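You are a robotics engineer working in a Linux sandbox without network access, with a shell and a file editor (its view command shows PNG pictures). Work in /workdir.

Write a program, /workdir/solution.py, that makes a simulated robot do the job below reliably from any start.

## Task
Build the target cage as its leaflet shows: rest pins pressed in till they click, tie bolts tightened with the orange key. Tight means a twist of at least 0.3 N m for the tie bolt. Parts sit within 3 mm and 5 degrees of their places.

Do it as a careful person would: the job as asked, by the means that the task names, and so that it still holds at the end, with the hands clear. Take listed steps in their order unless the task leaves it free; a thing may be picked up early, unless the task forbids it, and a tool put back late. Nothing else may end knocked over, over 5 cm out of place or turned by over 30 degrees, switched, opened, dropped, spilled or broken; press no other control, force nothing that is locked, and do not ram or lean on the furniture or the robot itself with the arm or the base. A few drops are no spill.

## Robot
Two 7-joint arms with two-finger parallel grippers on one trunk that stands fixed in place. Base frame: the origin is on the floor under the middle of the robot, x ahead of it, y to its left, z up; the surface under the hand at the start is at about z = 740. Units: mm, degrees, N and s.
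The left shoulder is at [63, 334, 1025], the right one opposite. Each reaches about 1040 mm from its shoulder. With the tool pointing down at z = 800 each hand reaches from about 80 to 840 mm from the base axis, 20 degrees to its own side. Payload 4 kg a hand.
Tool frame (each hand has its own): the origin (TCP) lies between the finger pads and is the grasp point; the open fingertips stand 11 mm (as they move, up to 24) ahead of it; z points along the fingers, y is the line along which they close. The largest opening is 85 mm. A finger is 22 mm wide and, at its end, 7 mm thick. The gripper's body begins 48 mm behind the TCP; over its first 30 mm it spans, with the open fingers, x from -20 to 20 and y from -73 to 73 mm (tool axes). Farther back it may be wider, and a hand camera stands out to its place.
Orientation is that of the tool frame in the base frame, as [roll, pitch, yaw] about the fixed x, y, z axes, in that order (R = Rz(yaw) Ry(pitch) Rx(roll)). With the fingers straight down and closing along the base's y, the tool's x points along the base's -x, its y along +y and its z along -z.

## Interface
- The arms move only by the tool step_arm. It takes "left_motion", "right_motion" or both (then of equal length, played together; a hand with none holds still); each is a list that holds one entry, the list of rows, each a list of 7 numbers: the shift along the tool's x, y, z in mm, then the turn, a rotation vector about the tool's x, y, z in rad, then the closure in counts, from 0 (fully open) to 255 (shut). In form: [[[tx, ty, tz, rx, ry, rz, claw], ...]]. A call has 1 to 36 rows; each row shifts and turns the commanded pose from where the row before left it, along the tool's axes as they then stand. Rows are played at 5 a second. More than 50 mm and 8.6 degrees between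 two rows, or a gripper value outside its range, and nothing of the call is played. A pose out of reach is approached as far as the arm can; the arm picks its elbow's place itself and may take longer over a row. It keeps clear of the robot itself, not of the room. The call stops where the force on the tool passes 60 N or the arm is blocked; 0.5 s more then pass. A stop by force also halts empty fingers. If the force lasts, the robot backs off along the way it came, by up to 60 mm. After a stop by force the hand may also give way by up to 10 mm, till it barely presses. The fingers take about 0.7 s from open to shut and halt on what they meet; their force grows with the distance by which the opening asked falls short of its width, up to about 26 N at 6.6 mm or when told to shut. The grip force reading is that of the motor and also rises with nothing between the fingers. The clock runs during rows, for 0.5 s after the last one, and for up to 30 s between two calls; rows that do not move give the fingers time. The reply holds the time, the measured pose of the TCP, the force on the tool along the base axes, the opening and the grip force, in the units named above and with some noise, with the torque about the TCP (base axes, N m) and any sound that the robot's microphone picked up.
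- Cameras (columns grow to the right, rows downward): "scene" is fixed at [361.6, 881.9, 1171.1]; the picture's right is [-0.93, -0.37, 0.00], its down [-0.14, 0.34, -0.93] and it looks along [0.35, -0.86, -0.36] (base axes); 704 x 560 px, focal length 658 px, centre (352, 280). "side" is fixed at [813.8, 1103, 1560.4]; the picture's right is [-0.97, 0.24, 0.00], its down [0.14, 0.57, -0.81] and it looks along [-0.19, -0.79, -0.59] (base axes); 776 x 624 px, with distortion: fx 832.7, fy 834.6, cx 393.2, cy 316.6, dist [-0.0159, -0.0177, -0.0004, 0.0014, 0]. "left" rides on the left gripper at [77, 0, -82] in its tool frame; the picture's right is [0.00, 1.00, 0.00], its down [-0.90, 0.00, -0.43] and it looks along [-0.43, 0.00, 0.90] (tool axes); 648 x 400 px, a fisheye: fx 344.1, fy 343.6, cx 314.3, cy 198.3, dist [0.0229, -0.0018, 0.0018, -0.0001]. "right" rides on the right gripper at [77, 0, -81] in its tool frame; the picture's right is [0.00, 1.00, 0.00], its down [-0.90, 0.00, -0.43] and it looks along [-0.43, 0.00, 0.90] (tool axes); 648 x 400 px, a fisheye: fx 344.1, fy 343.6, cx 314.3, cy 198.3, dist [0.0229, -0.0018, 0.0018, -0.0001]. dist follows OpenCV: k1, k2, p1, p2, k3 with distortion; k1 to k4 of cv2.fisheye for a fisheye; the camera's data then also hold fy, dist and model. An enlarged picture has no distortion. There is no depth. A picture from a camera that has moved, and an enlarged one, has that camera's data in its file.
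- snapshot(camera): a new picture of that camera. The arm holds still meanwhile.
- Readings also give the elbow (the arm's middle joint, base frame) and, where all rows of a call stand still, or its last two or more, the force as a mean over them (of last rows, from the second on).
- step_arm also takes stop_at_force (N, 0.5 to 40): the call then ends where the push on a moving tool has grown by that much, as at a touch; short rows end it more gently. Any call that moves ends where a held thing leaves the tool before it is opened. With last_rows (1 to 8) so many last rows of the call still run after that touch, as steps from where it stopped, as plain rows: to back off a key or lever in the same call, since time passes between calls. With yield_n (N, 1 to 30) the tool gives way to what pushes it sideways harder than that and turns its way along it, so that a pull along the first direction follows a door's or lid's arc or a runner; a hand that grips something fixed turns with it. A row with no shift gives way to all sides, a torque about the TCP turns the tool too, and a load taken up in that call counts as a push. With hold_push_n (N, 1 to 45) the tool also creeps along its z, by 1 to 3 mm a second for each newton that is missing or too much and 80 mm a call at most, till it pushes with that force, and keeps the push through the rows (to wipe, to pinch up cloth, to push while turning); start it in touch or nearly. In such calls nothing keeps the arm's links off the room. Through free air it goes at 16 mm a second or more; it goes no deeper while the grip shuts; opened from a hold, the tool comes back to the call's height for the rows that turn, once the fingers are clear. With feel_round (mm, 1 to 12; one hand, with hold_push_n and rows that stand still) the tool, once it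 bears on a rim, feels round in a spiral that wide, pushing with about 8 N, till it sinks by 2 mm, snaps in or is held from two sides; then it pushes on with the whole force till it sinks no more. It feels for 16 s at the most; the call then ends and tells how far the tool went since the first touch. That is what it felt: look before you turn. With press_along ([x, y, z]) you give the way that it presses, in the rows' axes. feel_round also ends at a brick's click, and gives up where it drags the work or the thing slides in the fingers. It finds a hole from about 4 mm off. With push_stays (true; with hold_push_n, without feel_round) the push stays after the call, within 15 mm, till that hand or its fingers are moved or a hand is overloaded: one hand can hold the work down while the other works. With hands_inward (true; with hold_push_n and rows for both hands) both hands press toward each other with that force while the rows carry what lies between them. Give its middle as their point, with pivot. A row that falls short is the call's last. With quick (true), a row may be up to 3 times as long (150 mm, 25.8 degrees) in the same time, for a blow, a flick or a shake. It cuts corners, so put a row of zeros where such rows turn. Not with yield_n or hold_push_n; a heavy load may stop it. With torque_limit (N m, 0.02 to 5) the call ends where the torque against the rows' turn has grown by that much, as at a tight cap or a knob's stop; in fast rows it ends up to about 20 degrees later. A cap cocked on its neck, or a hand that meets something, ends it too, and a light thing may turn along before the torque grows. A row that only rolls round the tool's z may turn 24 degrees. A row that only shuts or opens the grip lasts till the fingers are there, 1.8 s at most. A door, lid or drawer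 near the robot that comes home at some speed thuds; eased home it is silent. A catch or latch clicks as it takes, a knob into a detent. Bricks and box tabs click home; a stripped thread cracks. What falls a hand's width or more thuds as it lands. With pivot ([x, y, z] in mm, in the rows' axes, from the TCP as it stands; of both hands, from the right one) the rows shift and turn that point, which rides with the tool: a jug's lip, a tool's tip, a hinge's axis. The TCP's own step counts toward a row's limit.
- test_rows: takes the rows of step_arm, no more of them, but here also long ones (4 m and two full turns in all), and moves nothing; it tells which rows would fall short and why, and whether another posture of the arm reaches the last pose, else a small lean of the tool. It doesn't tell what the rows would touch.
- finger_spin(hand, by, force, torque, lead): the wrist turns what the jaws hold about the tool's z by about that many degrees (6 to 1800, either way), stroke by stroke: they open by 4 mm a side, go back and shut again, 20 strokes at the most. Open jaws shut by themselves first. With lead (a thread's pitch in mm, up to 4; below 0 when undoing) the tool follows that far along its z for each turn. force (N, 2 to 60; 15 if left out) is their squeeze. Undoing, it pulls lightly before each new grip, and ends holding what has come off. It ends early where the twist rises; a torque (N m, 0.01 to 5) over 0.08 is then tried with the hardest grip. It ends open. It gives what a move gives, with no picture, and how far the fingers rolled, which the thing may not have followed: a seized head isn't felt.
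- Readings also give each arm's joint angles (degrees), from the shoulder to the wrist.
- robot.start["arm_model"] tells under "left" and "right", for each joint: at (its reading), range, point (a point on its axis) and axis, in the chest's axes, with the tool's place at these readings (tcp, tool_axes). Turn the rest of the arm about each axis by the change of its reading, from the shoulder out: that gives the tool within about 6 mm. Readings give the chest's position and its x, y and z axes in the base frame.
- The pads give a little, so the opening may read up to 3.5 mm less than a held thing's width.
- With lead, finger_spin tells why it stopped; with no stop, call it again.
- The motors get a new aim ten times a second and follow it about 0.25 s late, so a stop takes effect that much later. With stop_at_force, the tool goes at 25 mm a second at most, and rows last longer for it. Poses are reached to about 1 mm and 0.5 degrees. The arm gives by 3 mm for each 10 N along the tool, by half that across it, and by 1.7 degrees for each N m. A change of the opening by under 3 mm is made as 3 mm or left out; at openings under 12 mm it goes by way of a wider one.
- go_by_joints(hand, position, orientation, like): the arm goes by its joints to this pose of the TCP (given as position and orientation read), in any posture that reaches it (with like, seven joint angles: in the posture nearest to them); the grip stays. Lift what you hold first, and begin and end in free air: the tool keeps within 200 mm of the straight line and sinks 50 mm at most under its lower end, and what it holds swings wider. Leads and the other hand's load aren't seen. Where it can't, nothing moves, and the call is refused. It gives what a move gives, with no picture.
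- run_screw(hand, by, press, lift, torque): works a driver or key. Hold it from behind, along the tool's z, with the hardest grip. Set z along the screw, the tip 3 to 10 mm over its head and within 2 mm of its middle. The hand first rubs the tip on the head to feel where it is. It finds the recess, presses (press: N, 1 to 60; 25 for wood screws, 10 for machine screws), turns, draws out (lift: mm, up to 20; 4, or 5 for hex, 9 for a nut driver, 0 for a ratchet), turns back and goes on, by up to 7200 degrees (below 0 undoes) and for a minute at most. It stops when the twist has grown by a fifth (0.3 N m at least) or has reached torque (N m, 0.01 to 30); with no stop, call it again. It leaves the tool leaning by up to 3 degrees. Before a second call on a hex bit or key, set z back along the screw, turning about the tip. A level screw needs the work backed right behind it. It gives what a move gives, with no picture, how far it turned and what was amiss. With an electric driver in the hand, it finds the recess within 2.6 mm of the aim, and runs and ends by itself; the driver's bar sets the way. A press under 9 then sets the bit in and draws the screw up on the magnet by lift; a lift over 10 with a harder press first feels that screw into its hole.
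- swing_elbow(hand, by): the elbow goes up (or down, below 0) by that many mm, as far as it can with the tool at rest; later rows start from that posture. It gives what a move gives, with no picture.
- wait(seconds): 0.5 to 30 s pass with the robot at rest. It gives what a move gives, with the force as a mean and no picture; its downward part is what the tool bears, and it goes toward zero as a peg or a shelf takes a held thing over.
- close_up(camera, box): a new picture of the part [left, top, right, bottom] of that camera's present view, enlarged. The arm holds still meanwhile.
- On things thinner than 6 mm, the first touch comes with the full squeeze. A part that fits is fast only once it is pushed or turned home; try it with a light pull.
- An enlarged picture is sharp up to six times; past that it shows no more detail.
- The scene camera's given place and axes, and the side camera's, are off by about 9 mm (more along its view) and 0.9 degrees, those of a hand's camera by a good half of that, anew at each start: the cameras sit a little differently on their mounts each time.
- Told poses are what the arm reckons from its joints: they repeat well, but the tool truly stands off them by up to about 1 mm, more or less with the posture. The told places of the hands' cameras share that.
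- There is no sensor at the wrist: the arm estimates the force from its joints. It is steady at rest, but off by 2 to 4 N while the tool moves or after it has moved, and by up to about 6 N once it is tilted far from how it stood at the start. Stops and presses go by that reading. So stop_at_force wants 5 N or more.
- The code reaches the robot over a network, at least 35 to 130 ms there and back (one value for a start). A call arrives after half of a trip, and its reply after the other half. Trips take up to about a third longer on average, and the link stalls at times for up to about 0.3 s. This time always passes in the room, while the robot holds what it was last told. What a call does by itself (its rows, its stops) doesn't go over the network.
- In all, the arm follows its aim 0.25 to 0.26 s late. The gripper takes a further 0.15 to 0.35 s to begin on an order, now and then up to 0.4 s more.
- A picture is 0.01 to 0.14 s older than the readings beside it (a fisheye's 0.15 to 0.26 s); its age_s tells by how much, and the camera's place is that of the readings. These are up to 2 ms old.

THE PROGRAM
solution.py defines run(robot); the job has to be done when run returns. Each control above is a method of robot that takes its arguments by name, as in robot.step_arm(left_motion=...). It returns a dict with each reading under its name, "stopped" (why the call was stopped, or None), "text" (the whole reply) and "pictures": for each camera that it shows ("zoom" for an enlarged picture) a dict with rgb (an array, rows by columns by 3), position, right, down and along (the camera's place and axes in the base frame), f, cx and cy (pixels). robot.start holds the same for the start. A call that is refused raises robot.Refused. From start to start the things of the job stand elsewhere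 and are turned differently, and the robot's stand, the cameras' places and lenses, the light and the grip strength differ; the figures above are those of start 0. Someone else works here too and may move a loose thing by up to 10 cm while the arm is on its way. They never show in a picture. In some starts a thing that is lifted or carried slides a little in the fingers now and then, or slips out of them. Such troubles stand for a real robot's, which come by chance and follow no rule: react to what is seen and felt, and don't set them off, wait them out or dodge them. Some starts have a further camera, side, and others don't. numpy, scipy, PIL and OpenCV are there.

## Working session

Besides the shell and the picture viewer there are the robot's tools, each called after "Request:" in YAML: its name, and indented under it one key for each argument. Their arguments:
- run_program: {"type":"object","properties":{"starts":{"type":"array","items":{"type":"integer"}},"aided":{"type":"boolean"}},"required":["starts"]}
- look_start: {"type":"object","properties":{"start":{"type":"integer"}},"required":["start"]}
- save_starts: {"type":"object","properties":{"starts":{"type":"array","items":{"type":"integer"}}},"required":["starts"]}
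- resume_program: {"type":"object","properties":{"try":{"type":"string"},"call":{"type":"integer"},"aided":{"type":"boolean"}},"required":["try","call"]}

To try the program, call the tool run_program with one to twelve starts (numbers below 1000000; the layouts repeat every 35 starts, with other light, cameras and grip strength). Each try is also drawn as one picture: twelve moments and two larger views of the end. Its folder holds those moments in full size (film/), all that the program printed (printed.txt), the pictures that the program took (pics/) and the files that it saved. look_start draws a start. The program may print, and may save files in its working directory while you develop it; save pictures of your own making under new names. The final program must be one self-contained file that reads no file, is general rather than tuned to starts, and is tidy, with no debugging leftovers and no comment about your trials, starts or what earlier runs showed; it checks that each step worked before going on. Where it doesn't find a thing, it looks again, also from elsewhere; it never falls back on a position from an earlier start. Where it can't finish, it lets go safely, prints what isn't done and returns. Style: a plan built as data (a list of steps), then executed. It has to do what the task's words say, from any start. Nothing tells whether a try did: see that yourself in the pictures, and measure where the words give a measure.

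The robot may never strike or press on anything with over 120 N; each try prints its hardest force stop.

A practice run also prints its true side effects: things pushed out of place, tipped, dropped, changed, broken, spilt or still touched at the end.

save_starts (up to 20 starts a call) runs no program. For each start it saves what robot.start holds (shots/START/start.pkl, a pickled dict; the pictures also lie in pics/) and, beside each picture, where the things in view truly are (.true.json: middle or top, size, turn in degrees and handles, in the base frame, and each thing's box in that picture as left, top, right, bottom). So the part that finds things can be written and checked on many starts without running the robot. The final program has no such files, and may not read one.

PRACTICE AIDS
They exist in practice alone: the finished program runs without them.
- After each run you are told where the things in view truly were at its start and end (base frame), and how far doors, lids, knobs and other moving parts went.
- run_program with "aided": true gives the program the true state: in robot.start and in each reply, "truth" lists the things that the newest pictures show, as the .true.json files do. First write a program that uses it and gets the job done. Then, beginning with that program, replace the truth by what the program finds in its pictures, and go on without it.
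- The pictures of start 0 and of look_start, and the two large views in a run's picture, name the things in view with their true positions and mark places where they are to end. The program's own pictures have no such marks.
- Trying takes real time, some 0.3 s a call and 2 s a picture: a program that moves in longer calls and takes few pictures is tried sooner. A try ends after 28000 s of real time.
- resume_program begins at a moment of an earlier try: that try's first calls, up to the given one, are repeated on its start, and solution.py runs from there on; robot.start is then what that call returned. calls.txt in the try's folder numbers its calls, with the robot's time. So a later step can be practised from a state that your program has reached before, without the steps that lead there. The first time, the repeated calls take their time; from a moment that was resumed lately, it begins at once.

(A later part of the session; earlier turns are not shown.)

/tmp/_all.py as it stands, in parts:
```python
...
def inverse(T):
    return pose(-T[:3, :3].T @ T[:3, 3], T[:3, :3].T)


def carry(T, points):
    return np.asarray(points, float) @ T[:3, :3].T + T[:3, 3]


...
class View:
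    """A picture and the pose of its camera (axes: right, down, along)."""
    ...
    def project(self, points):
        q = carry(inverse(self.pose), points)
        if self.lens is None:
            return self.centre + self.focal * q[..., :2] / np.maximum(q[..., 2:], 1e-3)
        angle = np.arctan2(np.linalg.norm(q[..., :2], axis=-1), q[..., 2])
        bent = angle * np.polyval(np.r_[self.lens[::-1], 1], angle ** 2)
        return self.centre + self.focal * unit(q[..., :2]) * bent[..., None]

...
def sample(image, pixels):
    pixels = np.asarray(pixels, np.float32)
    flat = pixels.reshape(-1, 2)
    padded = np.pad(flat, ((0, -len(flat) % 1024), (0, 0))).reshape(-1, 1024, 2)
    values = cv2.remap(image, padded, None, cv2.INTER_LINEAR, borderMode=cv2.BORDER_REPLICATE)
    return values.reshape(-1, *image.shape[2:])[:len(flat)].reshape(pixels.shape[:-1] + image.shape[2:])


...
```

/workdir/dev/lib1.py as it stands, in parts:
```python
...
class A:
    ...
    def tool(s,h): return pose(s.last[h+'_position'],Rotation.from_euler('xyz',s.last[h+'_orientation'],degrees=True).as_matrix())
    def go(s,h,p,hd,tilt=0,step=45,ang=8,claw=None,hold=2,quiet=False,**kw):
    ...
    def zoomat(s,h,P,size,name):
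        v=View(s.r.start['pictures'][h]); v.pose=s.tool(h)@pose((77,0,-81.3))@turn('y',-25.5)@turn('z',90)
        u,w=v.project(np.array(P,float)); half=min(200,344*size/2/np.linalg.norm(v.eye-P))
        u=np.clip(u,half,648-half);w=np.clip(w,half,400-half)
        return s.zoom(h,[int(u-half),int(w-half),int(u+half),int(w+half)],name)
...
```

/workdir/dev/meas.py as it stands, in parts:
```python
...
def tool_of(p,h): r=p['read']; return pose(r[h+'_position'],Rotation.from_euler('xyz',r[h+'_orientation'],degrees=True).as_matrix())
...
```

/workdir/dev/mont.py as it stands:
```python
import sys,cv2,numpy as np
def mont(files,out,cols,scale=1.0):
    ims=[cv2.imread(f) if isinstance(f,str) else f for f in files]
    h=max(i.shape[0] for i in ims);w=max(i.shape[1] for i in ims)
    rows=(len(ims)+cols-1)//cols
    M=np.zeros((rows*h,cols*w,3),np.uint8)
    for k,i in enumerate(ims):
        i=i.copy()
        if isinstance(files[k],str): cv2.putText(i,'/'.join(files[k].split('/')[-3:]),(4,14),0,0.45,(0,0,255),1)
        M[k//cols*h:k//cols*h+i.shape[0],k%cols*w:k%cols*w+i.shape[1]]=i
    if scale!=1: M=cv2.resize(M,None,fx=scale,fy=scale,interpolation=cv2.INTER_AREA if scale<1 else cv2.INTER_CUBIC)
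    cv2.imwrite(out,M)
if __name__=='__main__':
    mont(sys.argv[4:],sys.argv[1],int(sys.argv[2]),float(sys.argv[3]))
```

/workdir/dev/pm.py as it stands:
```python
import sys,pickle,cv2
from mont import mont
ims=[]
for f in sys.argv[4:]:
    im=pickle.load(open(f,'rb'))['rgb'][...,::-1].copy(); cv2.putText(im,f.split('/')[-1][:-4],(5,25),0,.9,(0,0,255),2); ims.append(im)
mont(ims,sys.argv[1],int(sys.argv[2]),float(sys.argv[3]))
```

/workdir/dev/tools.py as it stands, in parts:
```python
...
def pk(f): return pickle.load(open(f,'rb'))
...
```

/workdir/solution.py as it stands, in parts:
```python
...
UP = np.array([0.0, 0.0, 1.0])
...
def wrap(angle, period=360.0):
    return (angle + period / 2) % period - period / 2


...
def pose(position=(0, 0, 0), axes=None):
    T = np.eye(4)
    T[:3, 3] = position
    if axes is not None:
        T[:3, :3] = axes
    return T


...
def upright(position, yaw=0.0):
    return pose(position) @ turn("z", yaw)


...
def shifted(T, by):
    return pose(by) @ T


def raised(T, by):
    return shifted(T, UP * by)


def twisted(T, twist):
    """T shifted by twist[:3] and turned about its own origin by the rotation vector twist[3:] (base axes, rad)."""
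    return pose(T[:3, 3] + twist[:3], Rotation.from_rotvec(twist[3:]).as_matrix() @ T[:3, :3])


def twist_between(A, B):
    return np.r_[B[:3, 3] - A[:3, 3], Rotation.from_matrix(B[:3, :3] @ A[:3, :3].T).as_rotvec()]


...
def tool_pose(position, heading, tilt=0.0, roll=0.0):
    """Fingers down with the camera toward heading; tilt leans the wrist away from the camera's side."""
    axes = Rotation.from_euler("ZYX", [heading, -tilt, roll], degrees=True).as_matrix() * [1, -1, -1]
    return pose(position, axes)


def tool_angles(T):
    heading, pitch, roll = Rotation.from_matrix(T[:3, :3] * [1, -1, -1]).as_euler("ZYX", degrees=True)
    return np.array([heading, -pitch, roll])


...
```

View /workdir/v/a.png

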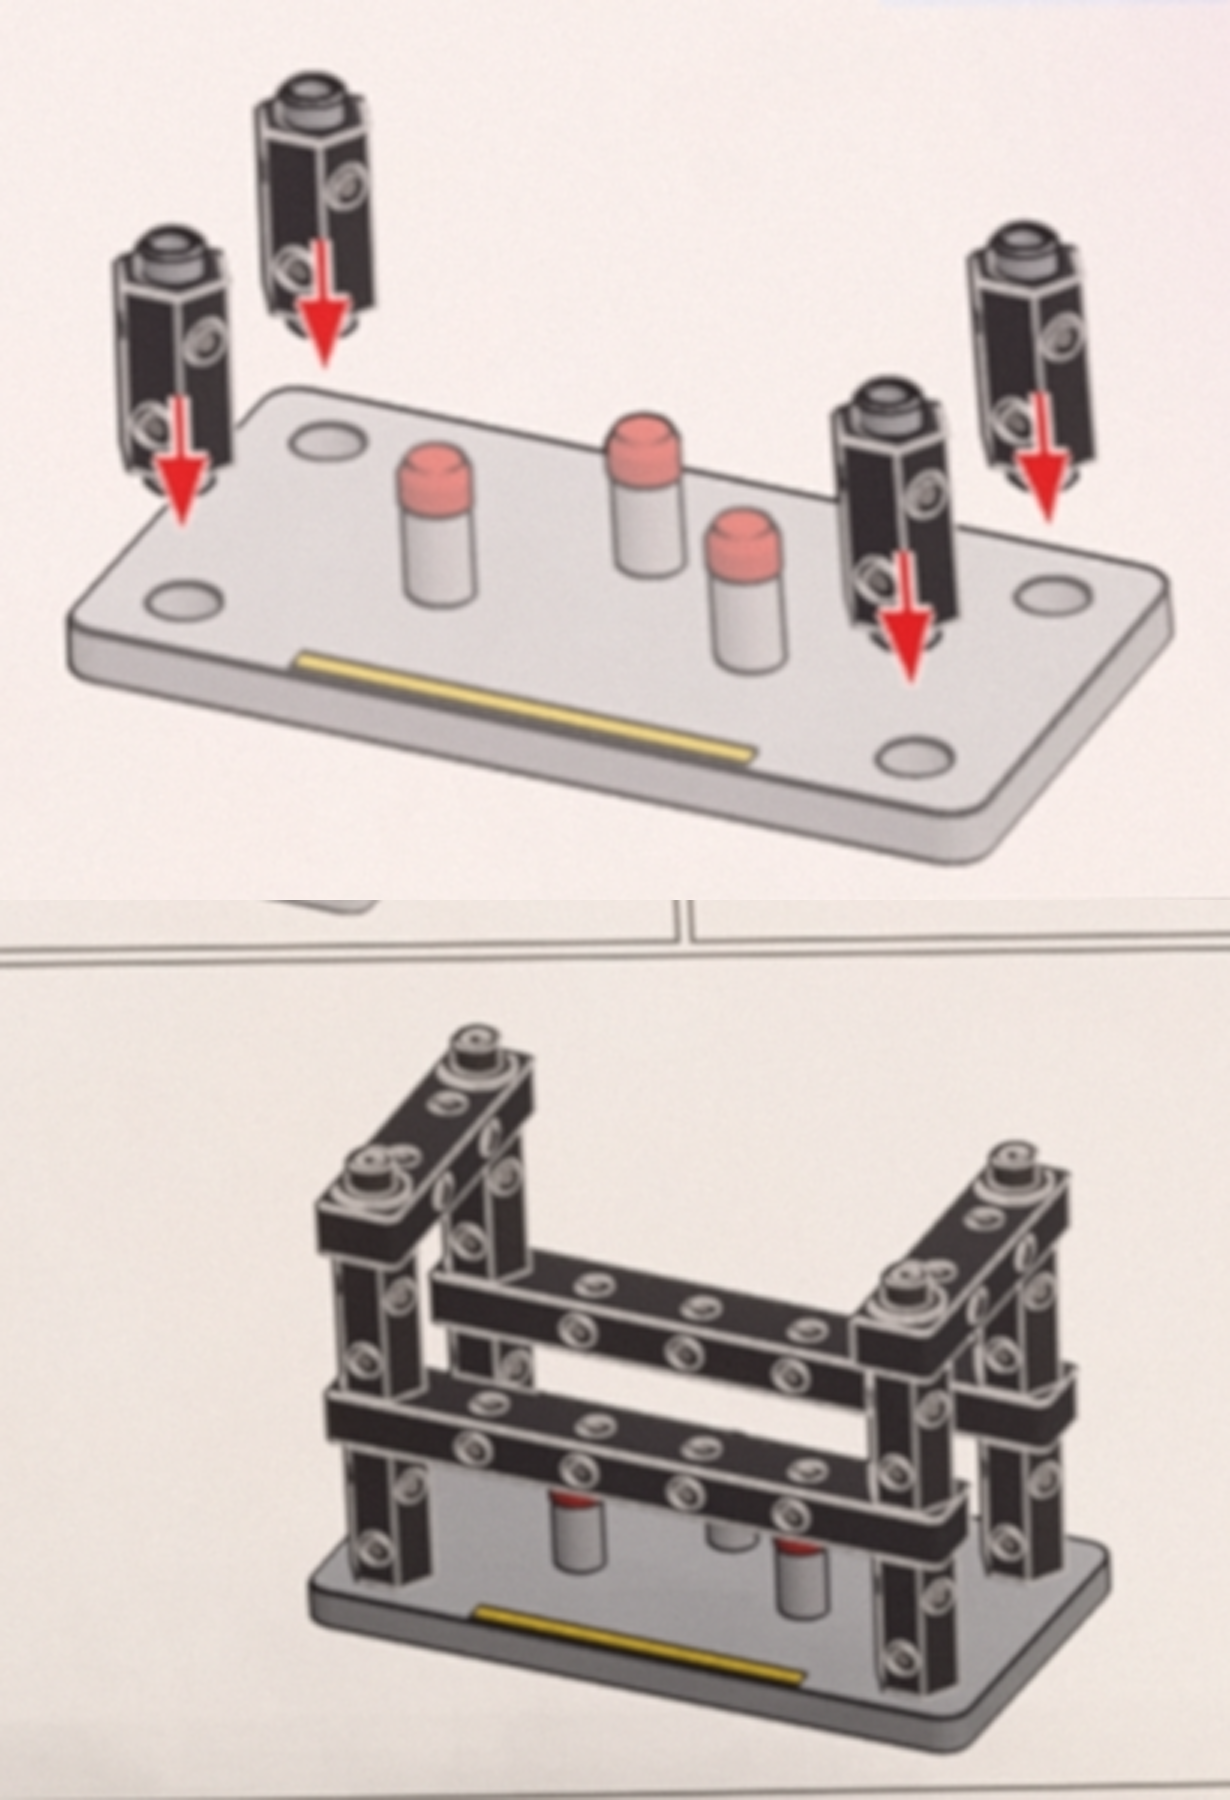

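```bash
cd /workdir/dev; python meas.py; python meas3.py 2>&1 | tail -12; cat meas2.py; python pm.py ../v/g.png 3 0.7 ../runs/006_start7/grip?.pkl
```

```text
{'hx': (80.0, 0.01), 'hy': (36.0, 0.02), 'r': (7.5, 0.01), 'px': (34.02, 0.03), 'py': (-12.05, 0.03), 'qy': (15.98, 0.04), 'pr': (4.45, 0.01), 'sy': (-49.06, 0.02), 'sx': (50.0, 0.04), 'sw': (2.95, 0.01)}
 pose [566.89 -37.34 753.07] -89.45 0.04 sup [1. 1. 1. 1. 1. 1. 1.] eps rms [0.17 0.14 0.18] [0.01 0.01 0.02]
 cam [ 1.4  -1.78  1.32] [-0.3  -0.44  0.39] [0.29 0.32 0.42] [0.05 0.06 0.16]
    [-0.46  0.13 -0.22]    [-0.55  0.08  0.06]    [-0.34 -0.09 -0.11]    [-0.25  0.14  0.  ]    [-0.28  0.19  0.03]    [-0.3   0.15  0.12]    [-0.54  0.29  0.04]
{'hx': (80.0, 0.01), 'hy': (36.0, 0.02), 'r': (7.45, 0.01), 'px': (34.01, 0.03), 'py': (-12.05, 0.03), 'qy': (15.97, 0.04), 'pr': (4.38, 0.02), 'sy': (-49.06, 0.03), 'sx': (49.97, 0.05), 'sw': (2.93, 0.01)}
 pose [566.5  -36.03 753.48] -89.08 0.04 sup [1. 1. 1. 1. 1. 1.] eps rms [0.34 0.34 0.1 ] [0.02 0.01 0.14]
 cam [-1.87  6.61  8.2 ] [-0.14  0.41  0.14] [0.31 0.34 0.42] [0.06 0.06 0.16]
    [0.11 1.09 0.28]    [0.23 0.71 0.07]    [-0.27  1.43  0.17]    [-0.13  0.62  0.03]    [-0.02  1.43  0.17]    [0.21 0.87 0.22]
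{'r': (3.76, 0.02), 'w0': (-9.79, 0.14), 'w1': (-8.13, 0.13), 'wr': (10.44, 0.03), 'hr': (6.5, 0.04), 'sr': (3.65, 0.03)}
 pose [ 532.69 -193.88  884.68] 0.06 0.11 sup [0.83 0.93 0.79 0.77 0.71 0.72 0.77] eps rms [0.16 0.23 0.13] [0.02 0.02 0.  ]
{'L': (29.81, 0.05), 'W': (7.78, 0.02), 'H': (10.46, 0.61), 'cr': (5.03, 0.11), 'c': (2.75, 0.57), 'cz': (3.32, 0.61), 'dc': (0.06, 0.96), 'r': (3.3, 0.04)}
 pose [ 454.93 -231.12  830.04] -86.15 0.22 sup [0.98 0.95 0.96 0.95 1.   0.8  0.95 0.95] eps rms [0.19 0.21 0.28] [0.01 0.01 0.01]
{'z0': (-33.49, 0.76), 'r': (6.9, 0.03), 'z1': (-10.8, 0.76), 'R': (7.23, 0.04), 'z2': (-3.25, 0.77), 'z3': (-0.22, 0.89), 'R3': (5.84, 0.37), 'R4': (3.0, 1.5)}
 pose [ 385.15 -235.66  801.99] 1.78 0.06 sup [0.74 0.89 0.71 0.83 0.97 0.86 0.84] eps rms [0.19 0.24 0.12] [0. 0. 0.]
[[625.92 205.02 752.  ]
 [626.04 146.8  752.  ]
 [451.67 205.04 752.  ]
 [451.56 146.46 752.  ]]
{'L': (110.8, 0.39), 'W': (51.71, 0.19), 'px': (58.17, 0.21), 'py': (29.09, 0.11), 'r': (7.97, 0.03)}
 pose [538.46 175.68 751.84] -0.03 0.07 sup [0.7  0.58] eps rms [0.12 0.17 0.31] [0.   0.01 0.04]
from meas import *
Cs=pk('C7.pkl'); ims=[]
def post(t):
    sh,en=t['sh'],t['en']; s=Shape(1.513)
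    s.loft([(-sh,circle(t['R'],6)),(sh,circle(t['R'],6))],DARK)
    s.lathe([(sh,t['r']),(en-t['c'],t['r']),(en,t['r']-t['c'])],EITHER,group=10); s.lathe([(-en,t['r']-t['c']),(t['c']-en,t['r']),(-sh,t['r'])],EITHER,group=20)
    for k in range(6):
        n=level(30.+60*k); s.mark(n*t['df']+UP*t['dz']*(-1)**k,n,circle(t['dr']),LIGHT,group=90)
    s.mark(UP*t['bz'],UP,circle(t['br']),DARK,group=91)
    return s.done()
t=dict(sh=23,en=29.5,R=12.6,r=7,c=1,df=11.1,dz=10,dr=2.9,bz=29,br=4.6)
vs=V('post?',Cs['l']); best=max((fit_shape(post(t),upright((637,97,769),-26+k),vs,spread(2,1,.1,3),3) for k in(0,60)),key=lambda f:f.support); print(best.support,yaw_of(best.pose))
th,T,Ts,_=joint(post,t,{k:.5 for k in t},best.pose,vs,spread(3,2,.1,3),(2,1.2,.8,.6,.5,.4))
ims+=[overlay(vs[i],[(post(th),Ts[i])]) for i in(0,1,3)]
def bar(t,n):
    s=Shape(2.013); o=rectangle(t['L'],t['W'],t['cr']); s.loft([(-t['H'],o),(t['H'],o)],DARK)
    for x in ([-t['d1'],t['d1']]+([-t['d2'],t['d2']] if n==4 else [])):
        for nn,d in((UP,t['dh']),(level(90.),t['dw']),(level(-90.),t['dw'])): s.mark((x,0,0)+nn*d,nn,circle(t['dr']),LIGHT,group=90)
    for x in(-t['hx'],t['hx']): s.mark((x,0,t['H']),UP,circle(t['hr']),EITHER,group=30)
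    return s.done()
for nm,t,n,T in(('sbar?',dict(L=49,W=12,H=8,cr=3,d1=16,dh=8.2,dw=12.2,dr=3,hx=36,hr=7.5),2,upright((481,39.5,747),-91)),('lbar?',dict(L=93,W=12,H=8,cr=3,d1=16,d2=48,dh=8.2,dw=12.2,dr=3,hx=80,hr=7.5),4,upright((429,-29.5,747),-86))):
    vs=V(nm,Cs['l']); b=lambda t:bar(t,n); sig={k:.5 for k in t}; sig['H']=.1
    th,T,Ts,_=joint(b,t,sig,T,vs,spread(3,1,.1,3)); ims+=[overlay(vs[i],[(b(th),Ts[i])]) for i in((0,2) if n==2 else (0,))]
mont(ims,'../v/m1.png',3)
```

View /workdir/v/g.png

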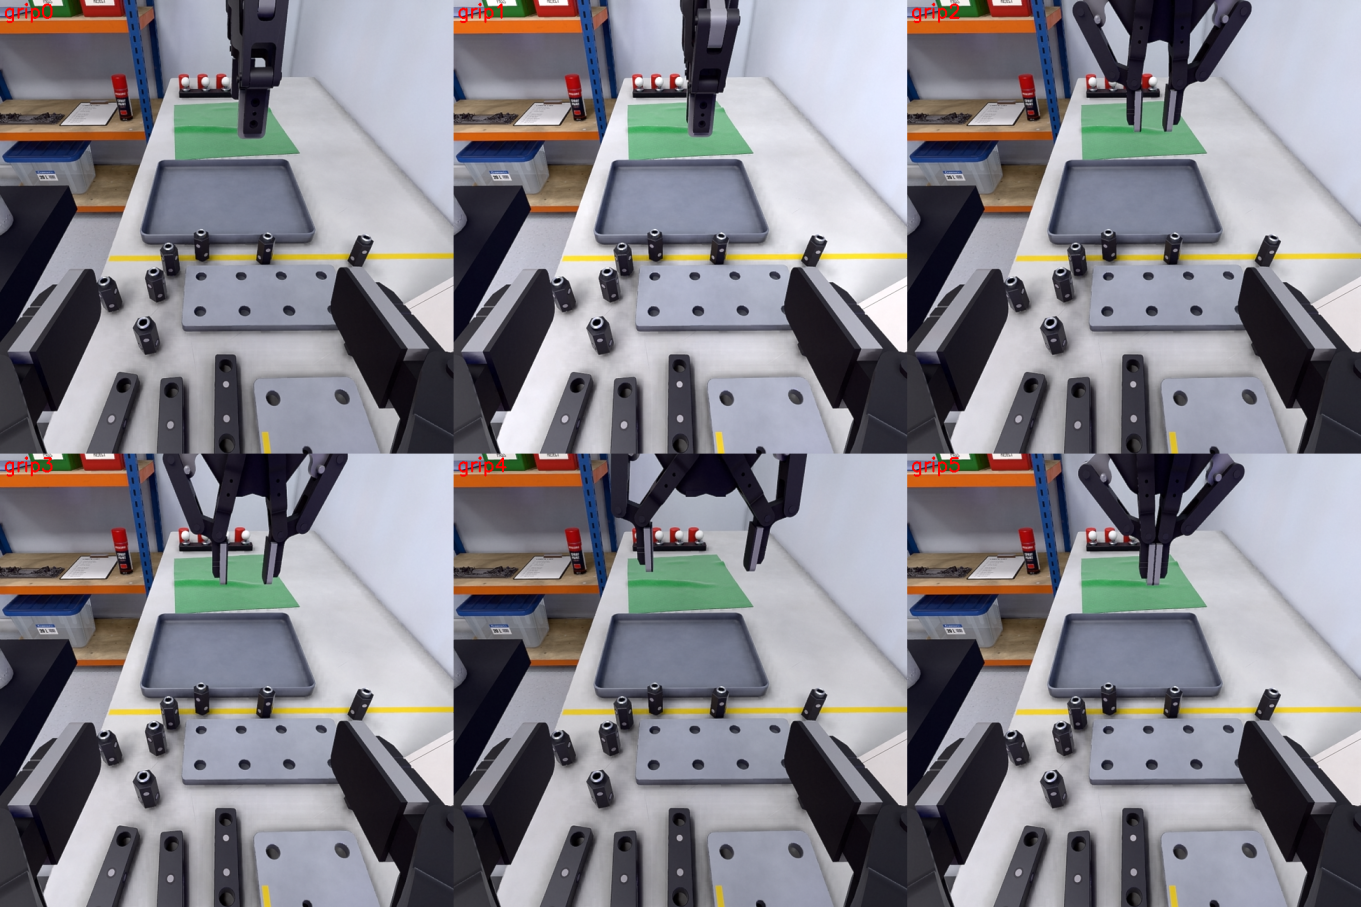

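```bash
cd /workdir/dev; cat > grip.py <<'E'
from meas import *
Cs=pk('C7.pkl'); ims=[]
for i in range(6):
    p=pk(f'{R}/grip{i}.pkl'); v=View(p,Cs['r']); T=tool_of(p,'left'); print(i,p['read']['left_grip_width'],carry(inverse(T),v.eye))
    s=4; a,b=np.meshgrid(np.arange(-90*s,90*s)/s,np.arange(-90*s,40*s)/s)
    P=np.stack([a,0*a,b],-1) if i<2 else np.stack([0*a,a,b],-1)
    im=(255*(sample(v.rgb,v.project(carry(T,P)))[...,::-1]/255)**.6).astype(np.uint8).copy()
    for k in range(-90,91,10):
        cv2.line(im,((k+90)*s,0),((k+90)*s,130*s),(0,0,255) if k==0 else (0,200,0),1); cv2.putText(im,str(k),((k+90)*s-10,510),0,.4,(0,0,255))
        if k<40: cv2.line(im,(0,(k+90)*s),(180*s,(k+90)*s),(0,0,255) if k==0 else (0,200,0),1); cv2.putText(im,str(k),(0,(k+90)*s),0,.4,(0,0,255))
    ims.append(im)
mont(ims,'../v/g.png',2)
E
python grip.py
```

```text
0 85.2 [-32.5  275.03 -95.47]
1 21.5 [-32.78 275.32 -94.18]
2 21.5 [-275.45  -34.06  -93.93]
3 34.8 [-275.55  -34.16  -93.93]
4 84.8 [-275.55  -34.06  -93.93]
5 0.0 [-275.55  -34.06  -93.93]
```

View /workdir/v/g.png

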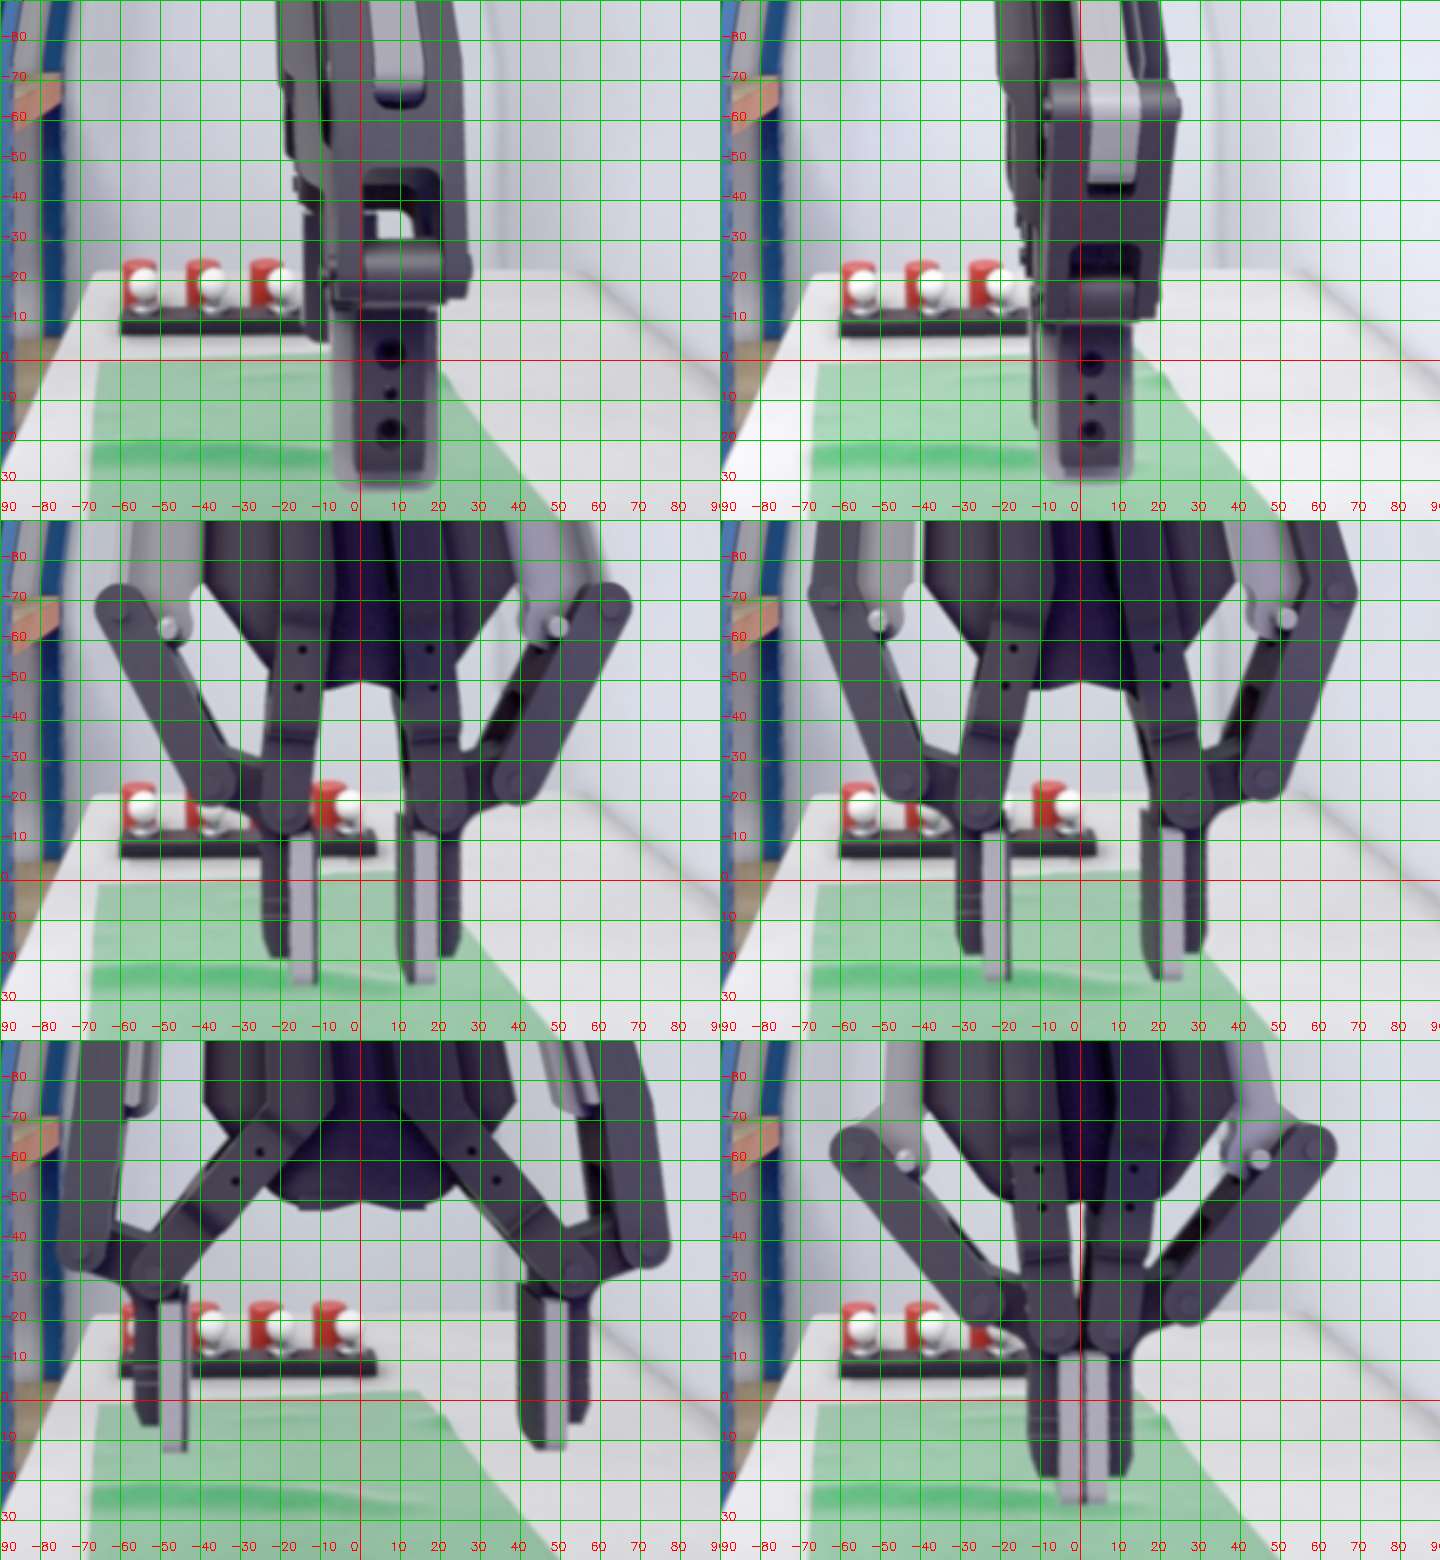

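```bash
cd /workdir/dev; python - <<'E'
from meas import *
s=pk('../shots/7/start.pkl'); print(s.keys()); m=s['arm_model']
for h in('left','right'):
    print(h, m[h].keys() if isinstance(m[h],dict) else type(m[h]))
    print(m[h])
for f in ('cr0','cr1','post0'):
    p=pk(f'{R}/{f}.pkl'); print({k:v for k,v in p.items() if k not in('rgb','read')})
    h='right' if f[:2]=='cr' else 'left'; print(inverse(tool_of(p,h))@View(p).told)
print(p['read'])
E
cat ../runs/006_start7/printed.txt | head -30
```

```text
dict_keys(['stopped', 'text', 't', 'left_position', 'left_orientation', 'left_force', 'left_torque', 'left_grip_width', 'left_finger_force', 'left_joint angles', 'left_elbow', 'right_position', 'right_orientation', 'right_force', 'right_torque', 'right_grip_width', 'right_finger_force', 'right_joint angles', 'right_elbow', 'chest position', 'chest axes', 'pictures', 'arm_model'])
left dict_keys(['at', 'range', 'point', 'axis', 'slides', 'tcp', 'tool_axes'])
{'at': [-15.03, 24.78, -38.17, 91.99, 16.09, 68.8, 153.51], 'range': [[-175.0, 175.0], [-126.0, 126.0], [-175.0, 175.0], [2.0, 145.0], [-175.0, 175.0], [-117.0, 117.0], [-175.0, 175.0]], 'point': [[60.0, 330.0, -128.4], [58.6, 335.2, 0.0], [142.1, 364.2, 191.0], [225.1, 381.3, 383.7], [397.0, 289.0, 310.1], [485.4, 244.8, 271.9], [485.4, 244.5, 104.4]], 'axis': [[0.0, 0.0, -1.0], [-0.2594, 0.9658, 0.0], [0.4048, 0.1087, 0.9079], [0.338, 0.9048, -0.259], [0.8351, -0.4153, -0.3608], [0.445, 0.8955, -0.0007], [0.0005, -0.001, -1.0]], 'slides': [False, False, False, False, False, False, False], 'tcp': [485.5, 244.4, -37.6], 'tool_axes': [[-1.0, -0.0011, -0.0005], [-0.0011, 1.0, -0.001], [0.0005, -0.001, -1.0]]}
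right dict_keys(['at', 'range', 'point', 'axis', 'slides', 'tcp', 'tool_axes'])
{'at': [-22.4, 33.05, -61.62, 84.12, 29.15, 80.01, 139.67], 'range': [[-175.0, 175.0], [-126.0, 126.0], [-175.0, 175.0], [2.0, 145.0], [-175.0, 175.0], [-117.0, 117.0], [-175.0, 175.0]], 'point': [[60.0, -330.0, -128.4], [58.0, -335.0, 0.0], [161.6, -384.6, 176.3], [264.5, -423.7, 355.7], [418.0, -286.4, 322.9], [497.5, -218.8, 304.7], [497.6, -218.6, 137.3]], 'axis': [[0.0, 0.0, 1.0], [0.3811, 0.9245, 0.0], [-0.5042, 0.2079, -0.8382], [-0.5006, 0.7205, 0.4798], [-0.7517, -0.6367, 0.172], [-0.6464, 0.763, 0.0], [-0.0011, -0.0009, 1.0]], 'slides': [False, False, False, False, False, False, False], 'tcp': [497.7, -218.4, -4.8], 'tool_axes': [[-1.0, 0.001, -0.0011], [0.001, 1.0, 0.0009], [0.0011, 0.0009, -1.0]]}
{'position': array([ 534.1,  -58.8, 1050.7]), 'right': array([ 0.58, -0.82,  0.  ]), 'down': array([-0.82, -0.58,  0.01]), 'along': array([-0.  , -0.01, -1.  ]), 'f': 690.3, 'cx': 324.6, 'cy': 448.3, 'age_s': 0.233}
[[  0.    -0.9   -0.43  77.67]
 [  1.     0.    -0.    -0.83]
 [  0.    -0.43   0.9  -81.25]
 [  0.     0.     0.     1.  ]]
{'position': array([ 596.2,  -61.4, 1050.9]), 'right': array([-0.64, -0.77,  0.  ]), 'down': array([-0.74,  0.62,  0.26]), 'along': array([-0.2 ,  0.17, -0.96]), 'f': 691.0, 'cx': 327.4, 'cy': 446.9, 'age_s': 0.256}
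[[  0.    -0.9   -0.43  76.64]
 [  1.     0.    -0.    -0.7 ]
 [  0.    -0.43   0.9  -81.42]
 [  0.     0.     0.     1.  ]]
{'position': array([618.1, 109.7, 939. ]), 'right': array([-0.57, -0.82, -0.  ]), 'down': array([-0.82,  0.57,  0.01]), 'along': array([-0.01,  0.01, -1.  ]), 'f': 1289.2, 'cx': 325.3, 'cy': 526.0, 'age_s': 0.191}
[[ -0.    -0.9   -0.43  76.78]
 [  1.     0.    -0.     0.09]
 [  0.    -0.43   0.9  -82.17]
 [  0.     0.     0.     1.  ]]
{'stopped': None, 't': 36.3, 'left_position': [589.3, 130.0, 832.2], 'left_orientation': [-179.9, -24.8, -34.8], 'left_force': [-0.8, -0.6, -0.8], 'left_mean force': [-0.69, -0.71, -0.76], 'left_torque': [0.03, -0.23, -0.02], 'left_grip_width': 85.2, 'left_finger_force': 0.1, 'left_joint angles': [11.5, 36.9, -7.2, 106.0, -13.2, 14.1, 30.6], 'left_elbow': [308.0, 285.1, 1362.0], 'right_position': [330.5, -480.1, 1079.9], 'right_orientation': [-180.0, 0.0, -29.6], 'right_force': [-0.4, -1.2, 0.0], 'right_mean force': [-0.35, -0.82, -0.05], 'right_torque': [0.18, -0.09, 0.1], 'right_grip_width': 85.2, 'right_finger_force': 0.1, 'right_joint angles': [-47.6, 0.6, -18.5, 99.8, 0.2, 79.6, -0.5], 'right_elbow': [57.1, -334.9, 1445.8], "left joints allow a turn about the tool's z of": [220.0, -260.0], 'chest position': [0.1, -0.1, 1025.1], 'chest axes': [[1.0, 0.0, 0.0], [0.0, 1.0, 0.0], [0.0, 0.0, 1.0]]}
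go right [ 330. -480. 1080.] -30 0 err [ 0.4 -0.3 -0.2] [ 0.  -0.   0.3] F [1.2, 0.5, 0.4] 85.2 None t 6.4 q [-47.7, 0.6, -18.5, 99.8, 0.2, 79.6, -0.5] 5.7
go left [505.9   4.8 945.2] -35 25 err [ 0.3 -0.2 -0.2] [ 0.1  0.1 -0.1] F [-1.0, -1.0, -0.6] 85.2 None t 11.1 q [43.3, 23.5, 9.7, 102.8, -7.9, 29.3, 5.9] 5.4
go left [549.7 -52.5 958. ] 40 10 err [ 0.1  0.2 -0.1] [ 0.3 -0.2 -0.2] F [0.2, 0.4, 0.8] 85.2 None t 14.2 q [56.9, 48.2, 34.5, 54.9, -15.4, 79.6, -70.4] 2.7
go left [574.7 -16.8 958. ] -110 10 err [0.1 0.4 0.3] [ 0.1 -0.1  0.3] F [-0.1, -0.2, 0.8] 85.2 None t 19.0 q [25.8, 45.9, -7.5, 54.7, -4.4, 77.7, 79.6] 4.3
go left [558.6   9.8 953.4] 100 -10 err [ 0.2 -0.1  0.8] [-0.2 -0.   0.2] F [0.3, -2.3, -0.2] 85.2 None t 25.4 q [48.7, 41.3, 39.6, 71.4, -35.7, 72.5, -107.7] 5.4
go left [568.  -38.7 920.7] -35 0 err [ 0.  -0.5  0.7] [0.1 0.  0.2] F [1.0, 0.2, 0.1] 85.2 None t 29.9 q [41.2, 49.8, 13.2, 52.8, -10.2, 78.4, 4.3] 3.3
go left [456.   39.7 908.2] -35 45 err [-0.1 -0.4  0. ] [0.1 0.3 0.2] F [-0.3, -1.1, -0.5] 85.2 None t 32.7 q [29.9, 21.5, -9.1, 135.7, -13.1, -22.2, 11.9] 2.3
go left [514.5  -1.2 865.9] -35 25 err [ 0.  -0.6  0.6] [0.2 0.1 0.2] F [-0.4, -1.5, 0.4] 85.2 None t 34.5 q [42.8, 32.0, 9.1, 106.4, -14.0, 17.5, 11.1] 1.5
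go left [589.8 130.  832.3] -35 25 err [-0.5 -0.  -0.1] [0.2 0.1 0.2] F [-0.8, -0.6, -0.8] 85.2 None t 36.3 q [11.5, 36.9, -7.2, 106.0, -13.2, 14.1, 30.6] 1.7
go left [617.2  80.4 850.8] 40 0 err [-0.5 -0.1 -0. ] [-0.  -0.1  0.2] F [0.9, -1.3, 0.9] 85.2 None t 39.4 q [38.7, 52.8, 32.3, 65.3, -27.2, 68.8, -47.6] 2.4
go left [640.9 107.8 854.1] -110 -10 err [-0.5  0.   0.2] [-0.1  0.1  0.2] F [1.1, -1.8, 1.7] 85.2 None t 44.2 q [27.1, 52.6, 3.2, 59.9, 7.8, 68.6, 81.8] 4.3
go left [633.7  99.3 854.8] -35 -15 err [-0.2 -0.2 -0.7] [0.3 0.2 0.2] F [1.1, -0.7, 0.3] 85.2 None t 47.2 q [26.9, 66.5, 15.5, 31.1, -10.0, 98.0, 15.9] 2.0
go left [461.1  39.  847.9] 0 0 err [-0.  -0.8  0.3] [ 0.  -0.1  0.1] F [1.5, -0.8, 1.0] 85.2 None t 49.4 q [50.5, 38.4, 23.3, 93.4, -18.1, 51.9, -20.7] 1.5
go left [481.   58.9 847.9] -90 0 err [-0.1 -0.8  0.3] [0.2 0.1 0.4] F [0.9, -1.2, 0.8] 85.2 None t 52.9 q [32.1, 38.0, -1.1, 91.3, 1.0, 50.9, 56.0] 2.4
go left [481.4  36.8 849.8] 100 -10 err [-0.1 -0.2  0.4] [0.1 0.1 0.3] F [0.4, -1.3, -1.3] 85.2 None t 58.7 q [57.1, 41.0, 43.1, 97.8, -45.4, 53.4, -94.2] 3.8
go left [424.2 -30.  895.6] 0 0 err [ 0.4 -0.9  0.4] [0.1 0.  0.2] F [1.6, -1.2, 1.0] 85.2 None t 62.4 q [59.2, 36.6, 24.0, 86.2, -16.0, 60.7, -31.6] 2.6
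go left [425.4  -9.4 894.2] 100 -10 err [ 0.3 -0.5  0.5] [-0.1  0.1  0.4] F [0.9, -1.9, -0.1] 85.2 None t 66.0 q [68.7, 35.2, 46.4, 99.1, -40.7, 55.3, -105.9] 3.8
go left [446.5 183.  943.2] -10 25 err [ 0.2 -0.7  0.4] [0.  0.2 0.2] F [-0.1, -0.7, 0.7] 85.2 None t 70.1 q [54.8, 8.5, 33.1, 126.3, 2.2, 22.4, -15.0] 4.2
go left [526.6 181.4 956.8] 60 0 err [ 0.1 -0.7  0.5] [0.1 0.2 0.2] F [-0.2, -1.7, -0.3] 85.2 None t 73.1 q [43.0, 32.6, 41.4, 85.9, -22.2, 70.1, -58.6] 2.7
stick [ 0.8 -0.4 -0.1] [ 0.5 -0.3  0. ] [ 0.1 -0.2  0.3] [-0.4 -0.7  0.1] [0.16 0.15 0.4 ]
stick [ 0.5 -0.   0. ] [ 0.3 -0.4  0.2] [ 0.3 -0.3 -0.4] [ 0.1 -0.1 -0.1] [0.14 0.38 0.2 ]
stick [-1.  -0.1 -0.4] [-0.9 -0.3 -0.6] [0.7 0.3 0.8] [ 0.9  0.  -0.1] [0.23 0.13 0.1 ]
stick [-0.7 -0.2 -0.3] [-0.2 -0.1  0.1] [ 0.1 -0.1  0.4] [ 0.4  0.  -0.1] [-0.03  0.22  0.3 ]
stick [-0.4 -0.1  0. ] [ 0.1 -0.2 -0.1] [-0.4  0.5 -0.2] [-0.2  0.3  0.2] [0.12 0.06 0.23]
stick [ 0.3  0.3 -0.2] [ 0.8  0.2 -0.1] [-0.4  0.5 -0.3] [-0.3  0.3 -0.4] [0.35 0.19 0.45]
stick [ 0.1  0.3 -0.4] [ 0.6  0.2 -0.1] [ 0.1  0.8 -0.4] [-0.5  0.2 -0.1] [ 0.09 -0.03  0.1 ]
stick [ 0.5  0.4 -1. ] [ 0.3  0.4 -0.3] [0.3 0.4 0.3] [-0.3 -0.1  0.1] [0.19 0.25 0.23]
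go left [ 500.  200. 1000.] 0 0 err [-0.4  0.1  0.4] [ 0.2 -0.1  0.2] F [1.7, -1.4, 0.4] 85.2 None t 134.9 q [27.6, 22.7, 16.3, 87.1, -6.4, 71.1, -10.6] 2.4
go right [ 470.  -20. 1010.] 90 75 err [-0.3 -0.1 -0.7] [-0.1  0.3  0.2] F [0.2, 0.7, -0.8] 85.2 None t 139.8 q [-6.0, 37.6, -10.6, 112.6, -80.6, 70.4, 147.6] 5.3
go left [ 500.  200. 1000.] 0 0 err [-0.4  0.1  0.5] [ 0.2 -0.1  0.2] F [0.4, -1.4, 0.7] 85.2 None t 141.8 q [27.6, 22.7, 16.3, 87.1, -6.4, 71.1, -10.6] 2.6
```

```bash
cd /workdir; cat >> dev/lib1.py <<'E'
    def line(s,h,T,n=None,step=20,hold=0,claw=None,tag='',**kw):
        T0=s.aim[h]; tw=twist_between(T0,T)
        if claw is not None: s.claw[h]=claw
        n=n or max(1,int(np.ceil(max(np.linalg.norm(tw[:3])/step,np.degrees(np.linalg.norm(tw[3:]))/6))))
        rows=[];Tk=T0
        for k in range(1,n+1):
            Tn=twisted(T0,tw*k/n); D=inverse(Tk)@Tn
            rows.append([*D[:3,3],*Rotation.from_matrix(D[:3,:3]).as_rotvec(),s.claw[h]]); Tk=Tn
        rows+=[[0,0,0,0,0,0,s.claw[h]]]*hold
        t0=s.last['t']; s.last=L=s.r.step_arm(**{h+'_motion':[rows]},**kw)
        s.rep(h,tag,T,t0)
        s.aim[h]=s.tool(h) if L['stopped'] or 'hold_push_n' in kw or 'yield_n' in kw else Tk
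        return L
    def rep(s,h,tag,T=None,t0=0):
        L=s.last; e=twist_between(s.aim[h] if T is None else T,s.tool(h))
        extra={k:v for k,v in L.items() if k not in s.r.start and 'mean' not in k and 'allow' not in k and k!='truth'}
        print(tag,L[h+'_position'],'e',np.round(e[:3],1),'F',L.get(h+'_mean force',L[h+'_force']),'M',L[h+'_torque'],'w',L[h+'_grip_width'],L[h+'_finger_force'],L['stopped'] or '',extra or '','dt',round(L['t']-t0,1))
    def by(s,h,d,**kw): return s.line(h,shifted(s.aim[h],d),**kw)
    def grip(s,h,claw,tag='grip'): return s.line(h,s.aim[h],claw=claw,tag=tag)
    def hand(s,h,name,P=(0,0,25),size=110): return s.zoomat(h,carry(s.tool(h),P),size,name)
E
cat > dev/e1.py <<'E'
def run(robot):
    a=A(robot); P=upright((566.5,-37.0,753.3),-89.1); K=upright((385.15,-236.66,802),4); h='right'
    a.go('left',(330,480,1080),30,quiet=True)
    for i,(lat,hole,off) in enumerate(((0,(-34,-12),0),(44,(34,-12),1.2),(-44,(0,16),2.5))):
        p=carry(K,(0,lat,0)); q=carry(P,(*hole,0))
        a.go(h,p+[0,0,60],4,claw=150,quiet=True)
        a.by(h,(0,0,-61),hold=1,tag='down'); a.grip(h,255); a.hand(h,f'pinA{i}')
        a.by(h,(0,0,20),tag='lift'); a.by(h,(0,0,40),hold=2,tag='lift'); a.hand(h,f'pinB{i}')
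        if i==0:
            a.go(h,(450,-100,950),0,quiet=True); a.go('left',(450,60,950),-90,75,quiet=True); a.zoomat('left',np.array([450,-100,925.]),90,'pinside'); a.go('left',(330,480,1080),30,quiet=True)
        a.go(h,q+[off,0,52],4,quiet=True); a.hand(h,f'pinC{i}')
        if i==0:
            for k in range(26):
                L=a.by(h,(0,0,-1.2),hold=2,tag=f'in{k}')
                if L['right_force'][2]>38 or L['stopped']: break
                if 'click' in L['text']: print(L['text'])
        elif i==1:
            L=a.by(h,(0,0,-24),step=2,stop_at_force=8,tag='guard'); print(L['text'])
            L=a.line(h,a.aim[h],n=4,hold_push_n=30,tag='push'); print(L['text'])
        else:
            L=a.by(h,(0,0,-24),step=2,stop_at_force=6,tag='guard')
            L=a.line(h,a.aim[h],n=2,hold_push_n=30,feel_round=4,tag='feel'); print(L['text'])
        a.hand(h,f'pinD{i}'); a.grip(h,150); a.hand(h,f'pinE{i}'); a.by(h,(0,0,70),step=40,hold=2,tag='up'); a.zoomat(h,q,160,f'pinF{i}')
    # posts
    a.go(h,(330,-480,1080),-30,quiet=True); h='left'
    for i,(p,yaw,hole,tilt,off) in enumerate((((391,104),-167,(-80,-36),0,0),((637,97),-26,(80,36),30,0),((548,241),-174,(-80,36),15,1.5),((451,250),-85,(80,-36),30,3))):
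        hd=wrap(yaw+10,60)-10; q=carry(P,(*hole,0))+[.4,-.3,0]
        G=tool_pose((*p,775),hd,tilt)@pose((0,0,-12))
        a.go(h,G[:3,3]+[0,0,70],hd,tilt,claw=120,quiet=True); a.line(h,G,hold=1,tag='down'); a.grip(h,255); a.hand(h,f'postA{i}')
        a.by(h,(0,0,90),step=40,hold=2,tag='lift'); a.hand(h,f'postB{i}')
        G=tool_pose(q+[off,0,28],-29.1+30 if i!=1 else -59.1,tilt)@pose((0,0,-12)); hd=tool_angles(G)[0]
        a.go(h,G[:3,3]+[0,0,90],hd,tilt,quiet=True); a.line(h,raised(G,12),step=40,hold=2,tag='hover'); a.hand(h,f'postC{i}')
        L=a.line(h,raised(G,-3),step=2,stop_at_force=7,tag='guard')
        if a.tool(h)[2,3]>G[2,3]+3:
            d=a.tool(h)[:3,:3].T@-UP; L=a.line(h,a.aim[h],n=2,hold_push_n=10,feel_round=4,press_along=list(d),tag='feel'); print(L['text'])
        a.hand(h,f'postD{i}'); a.grip(h,120); a.hand(h,f'postE{i}'); a.by(h,(0,0,80),step=40,hold=2,tag='up'); a.zoomat(h,q+[0,0,20],160,f'postF{i}')
E
cat src/[abc]_*.py dev/lib1.py dev/e1.py > solution.py
```

```text
(no output)
```

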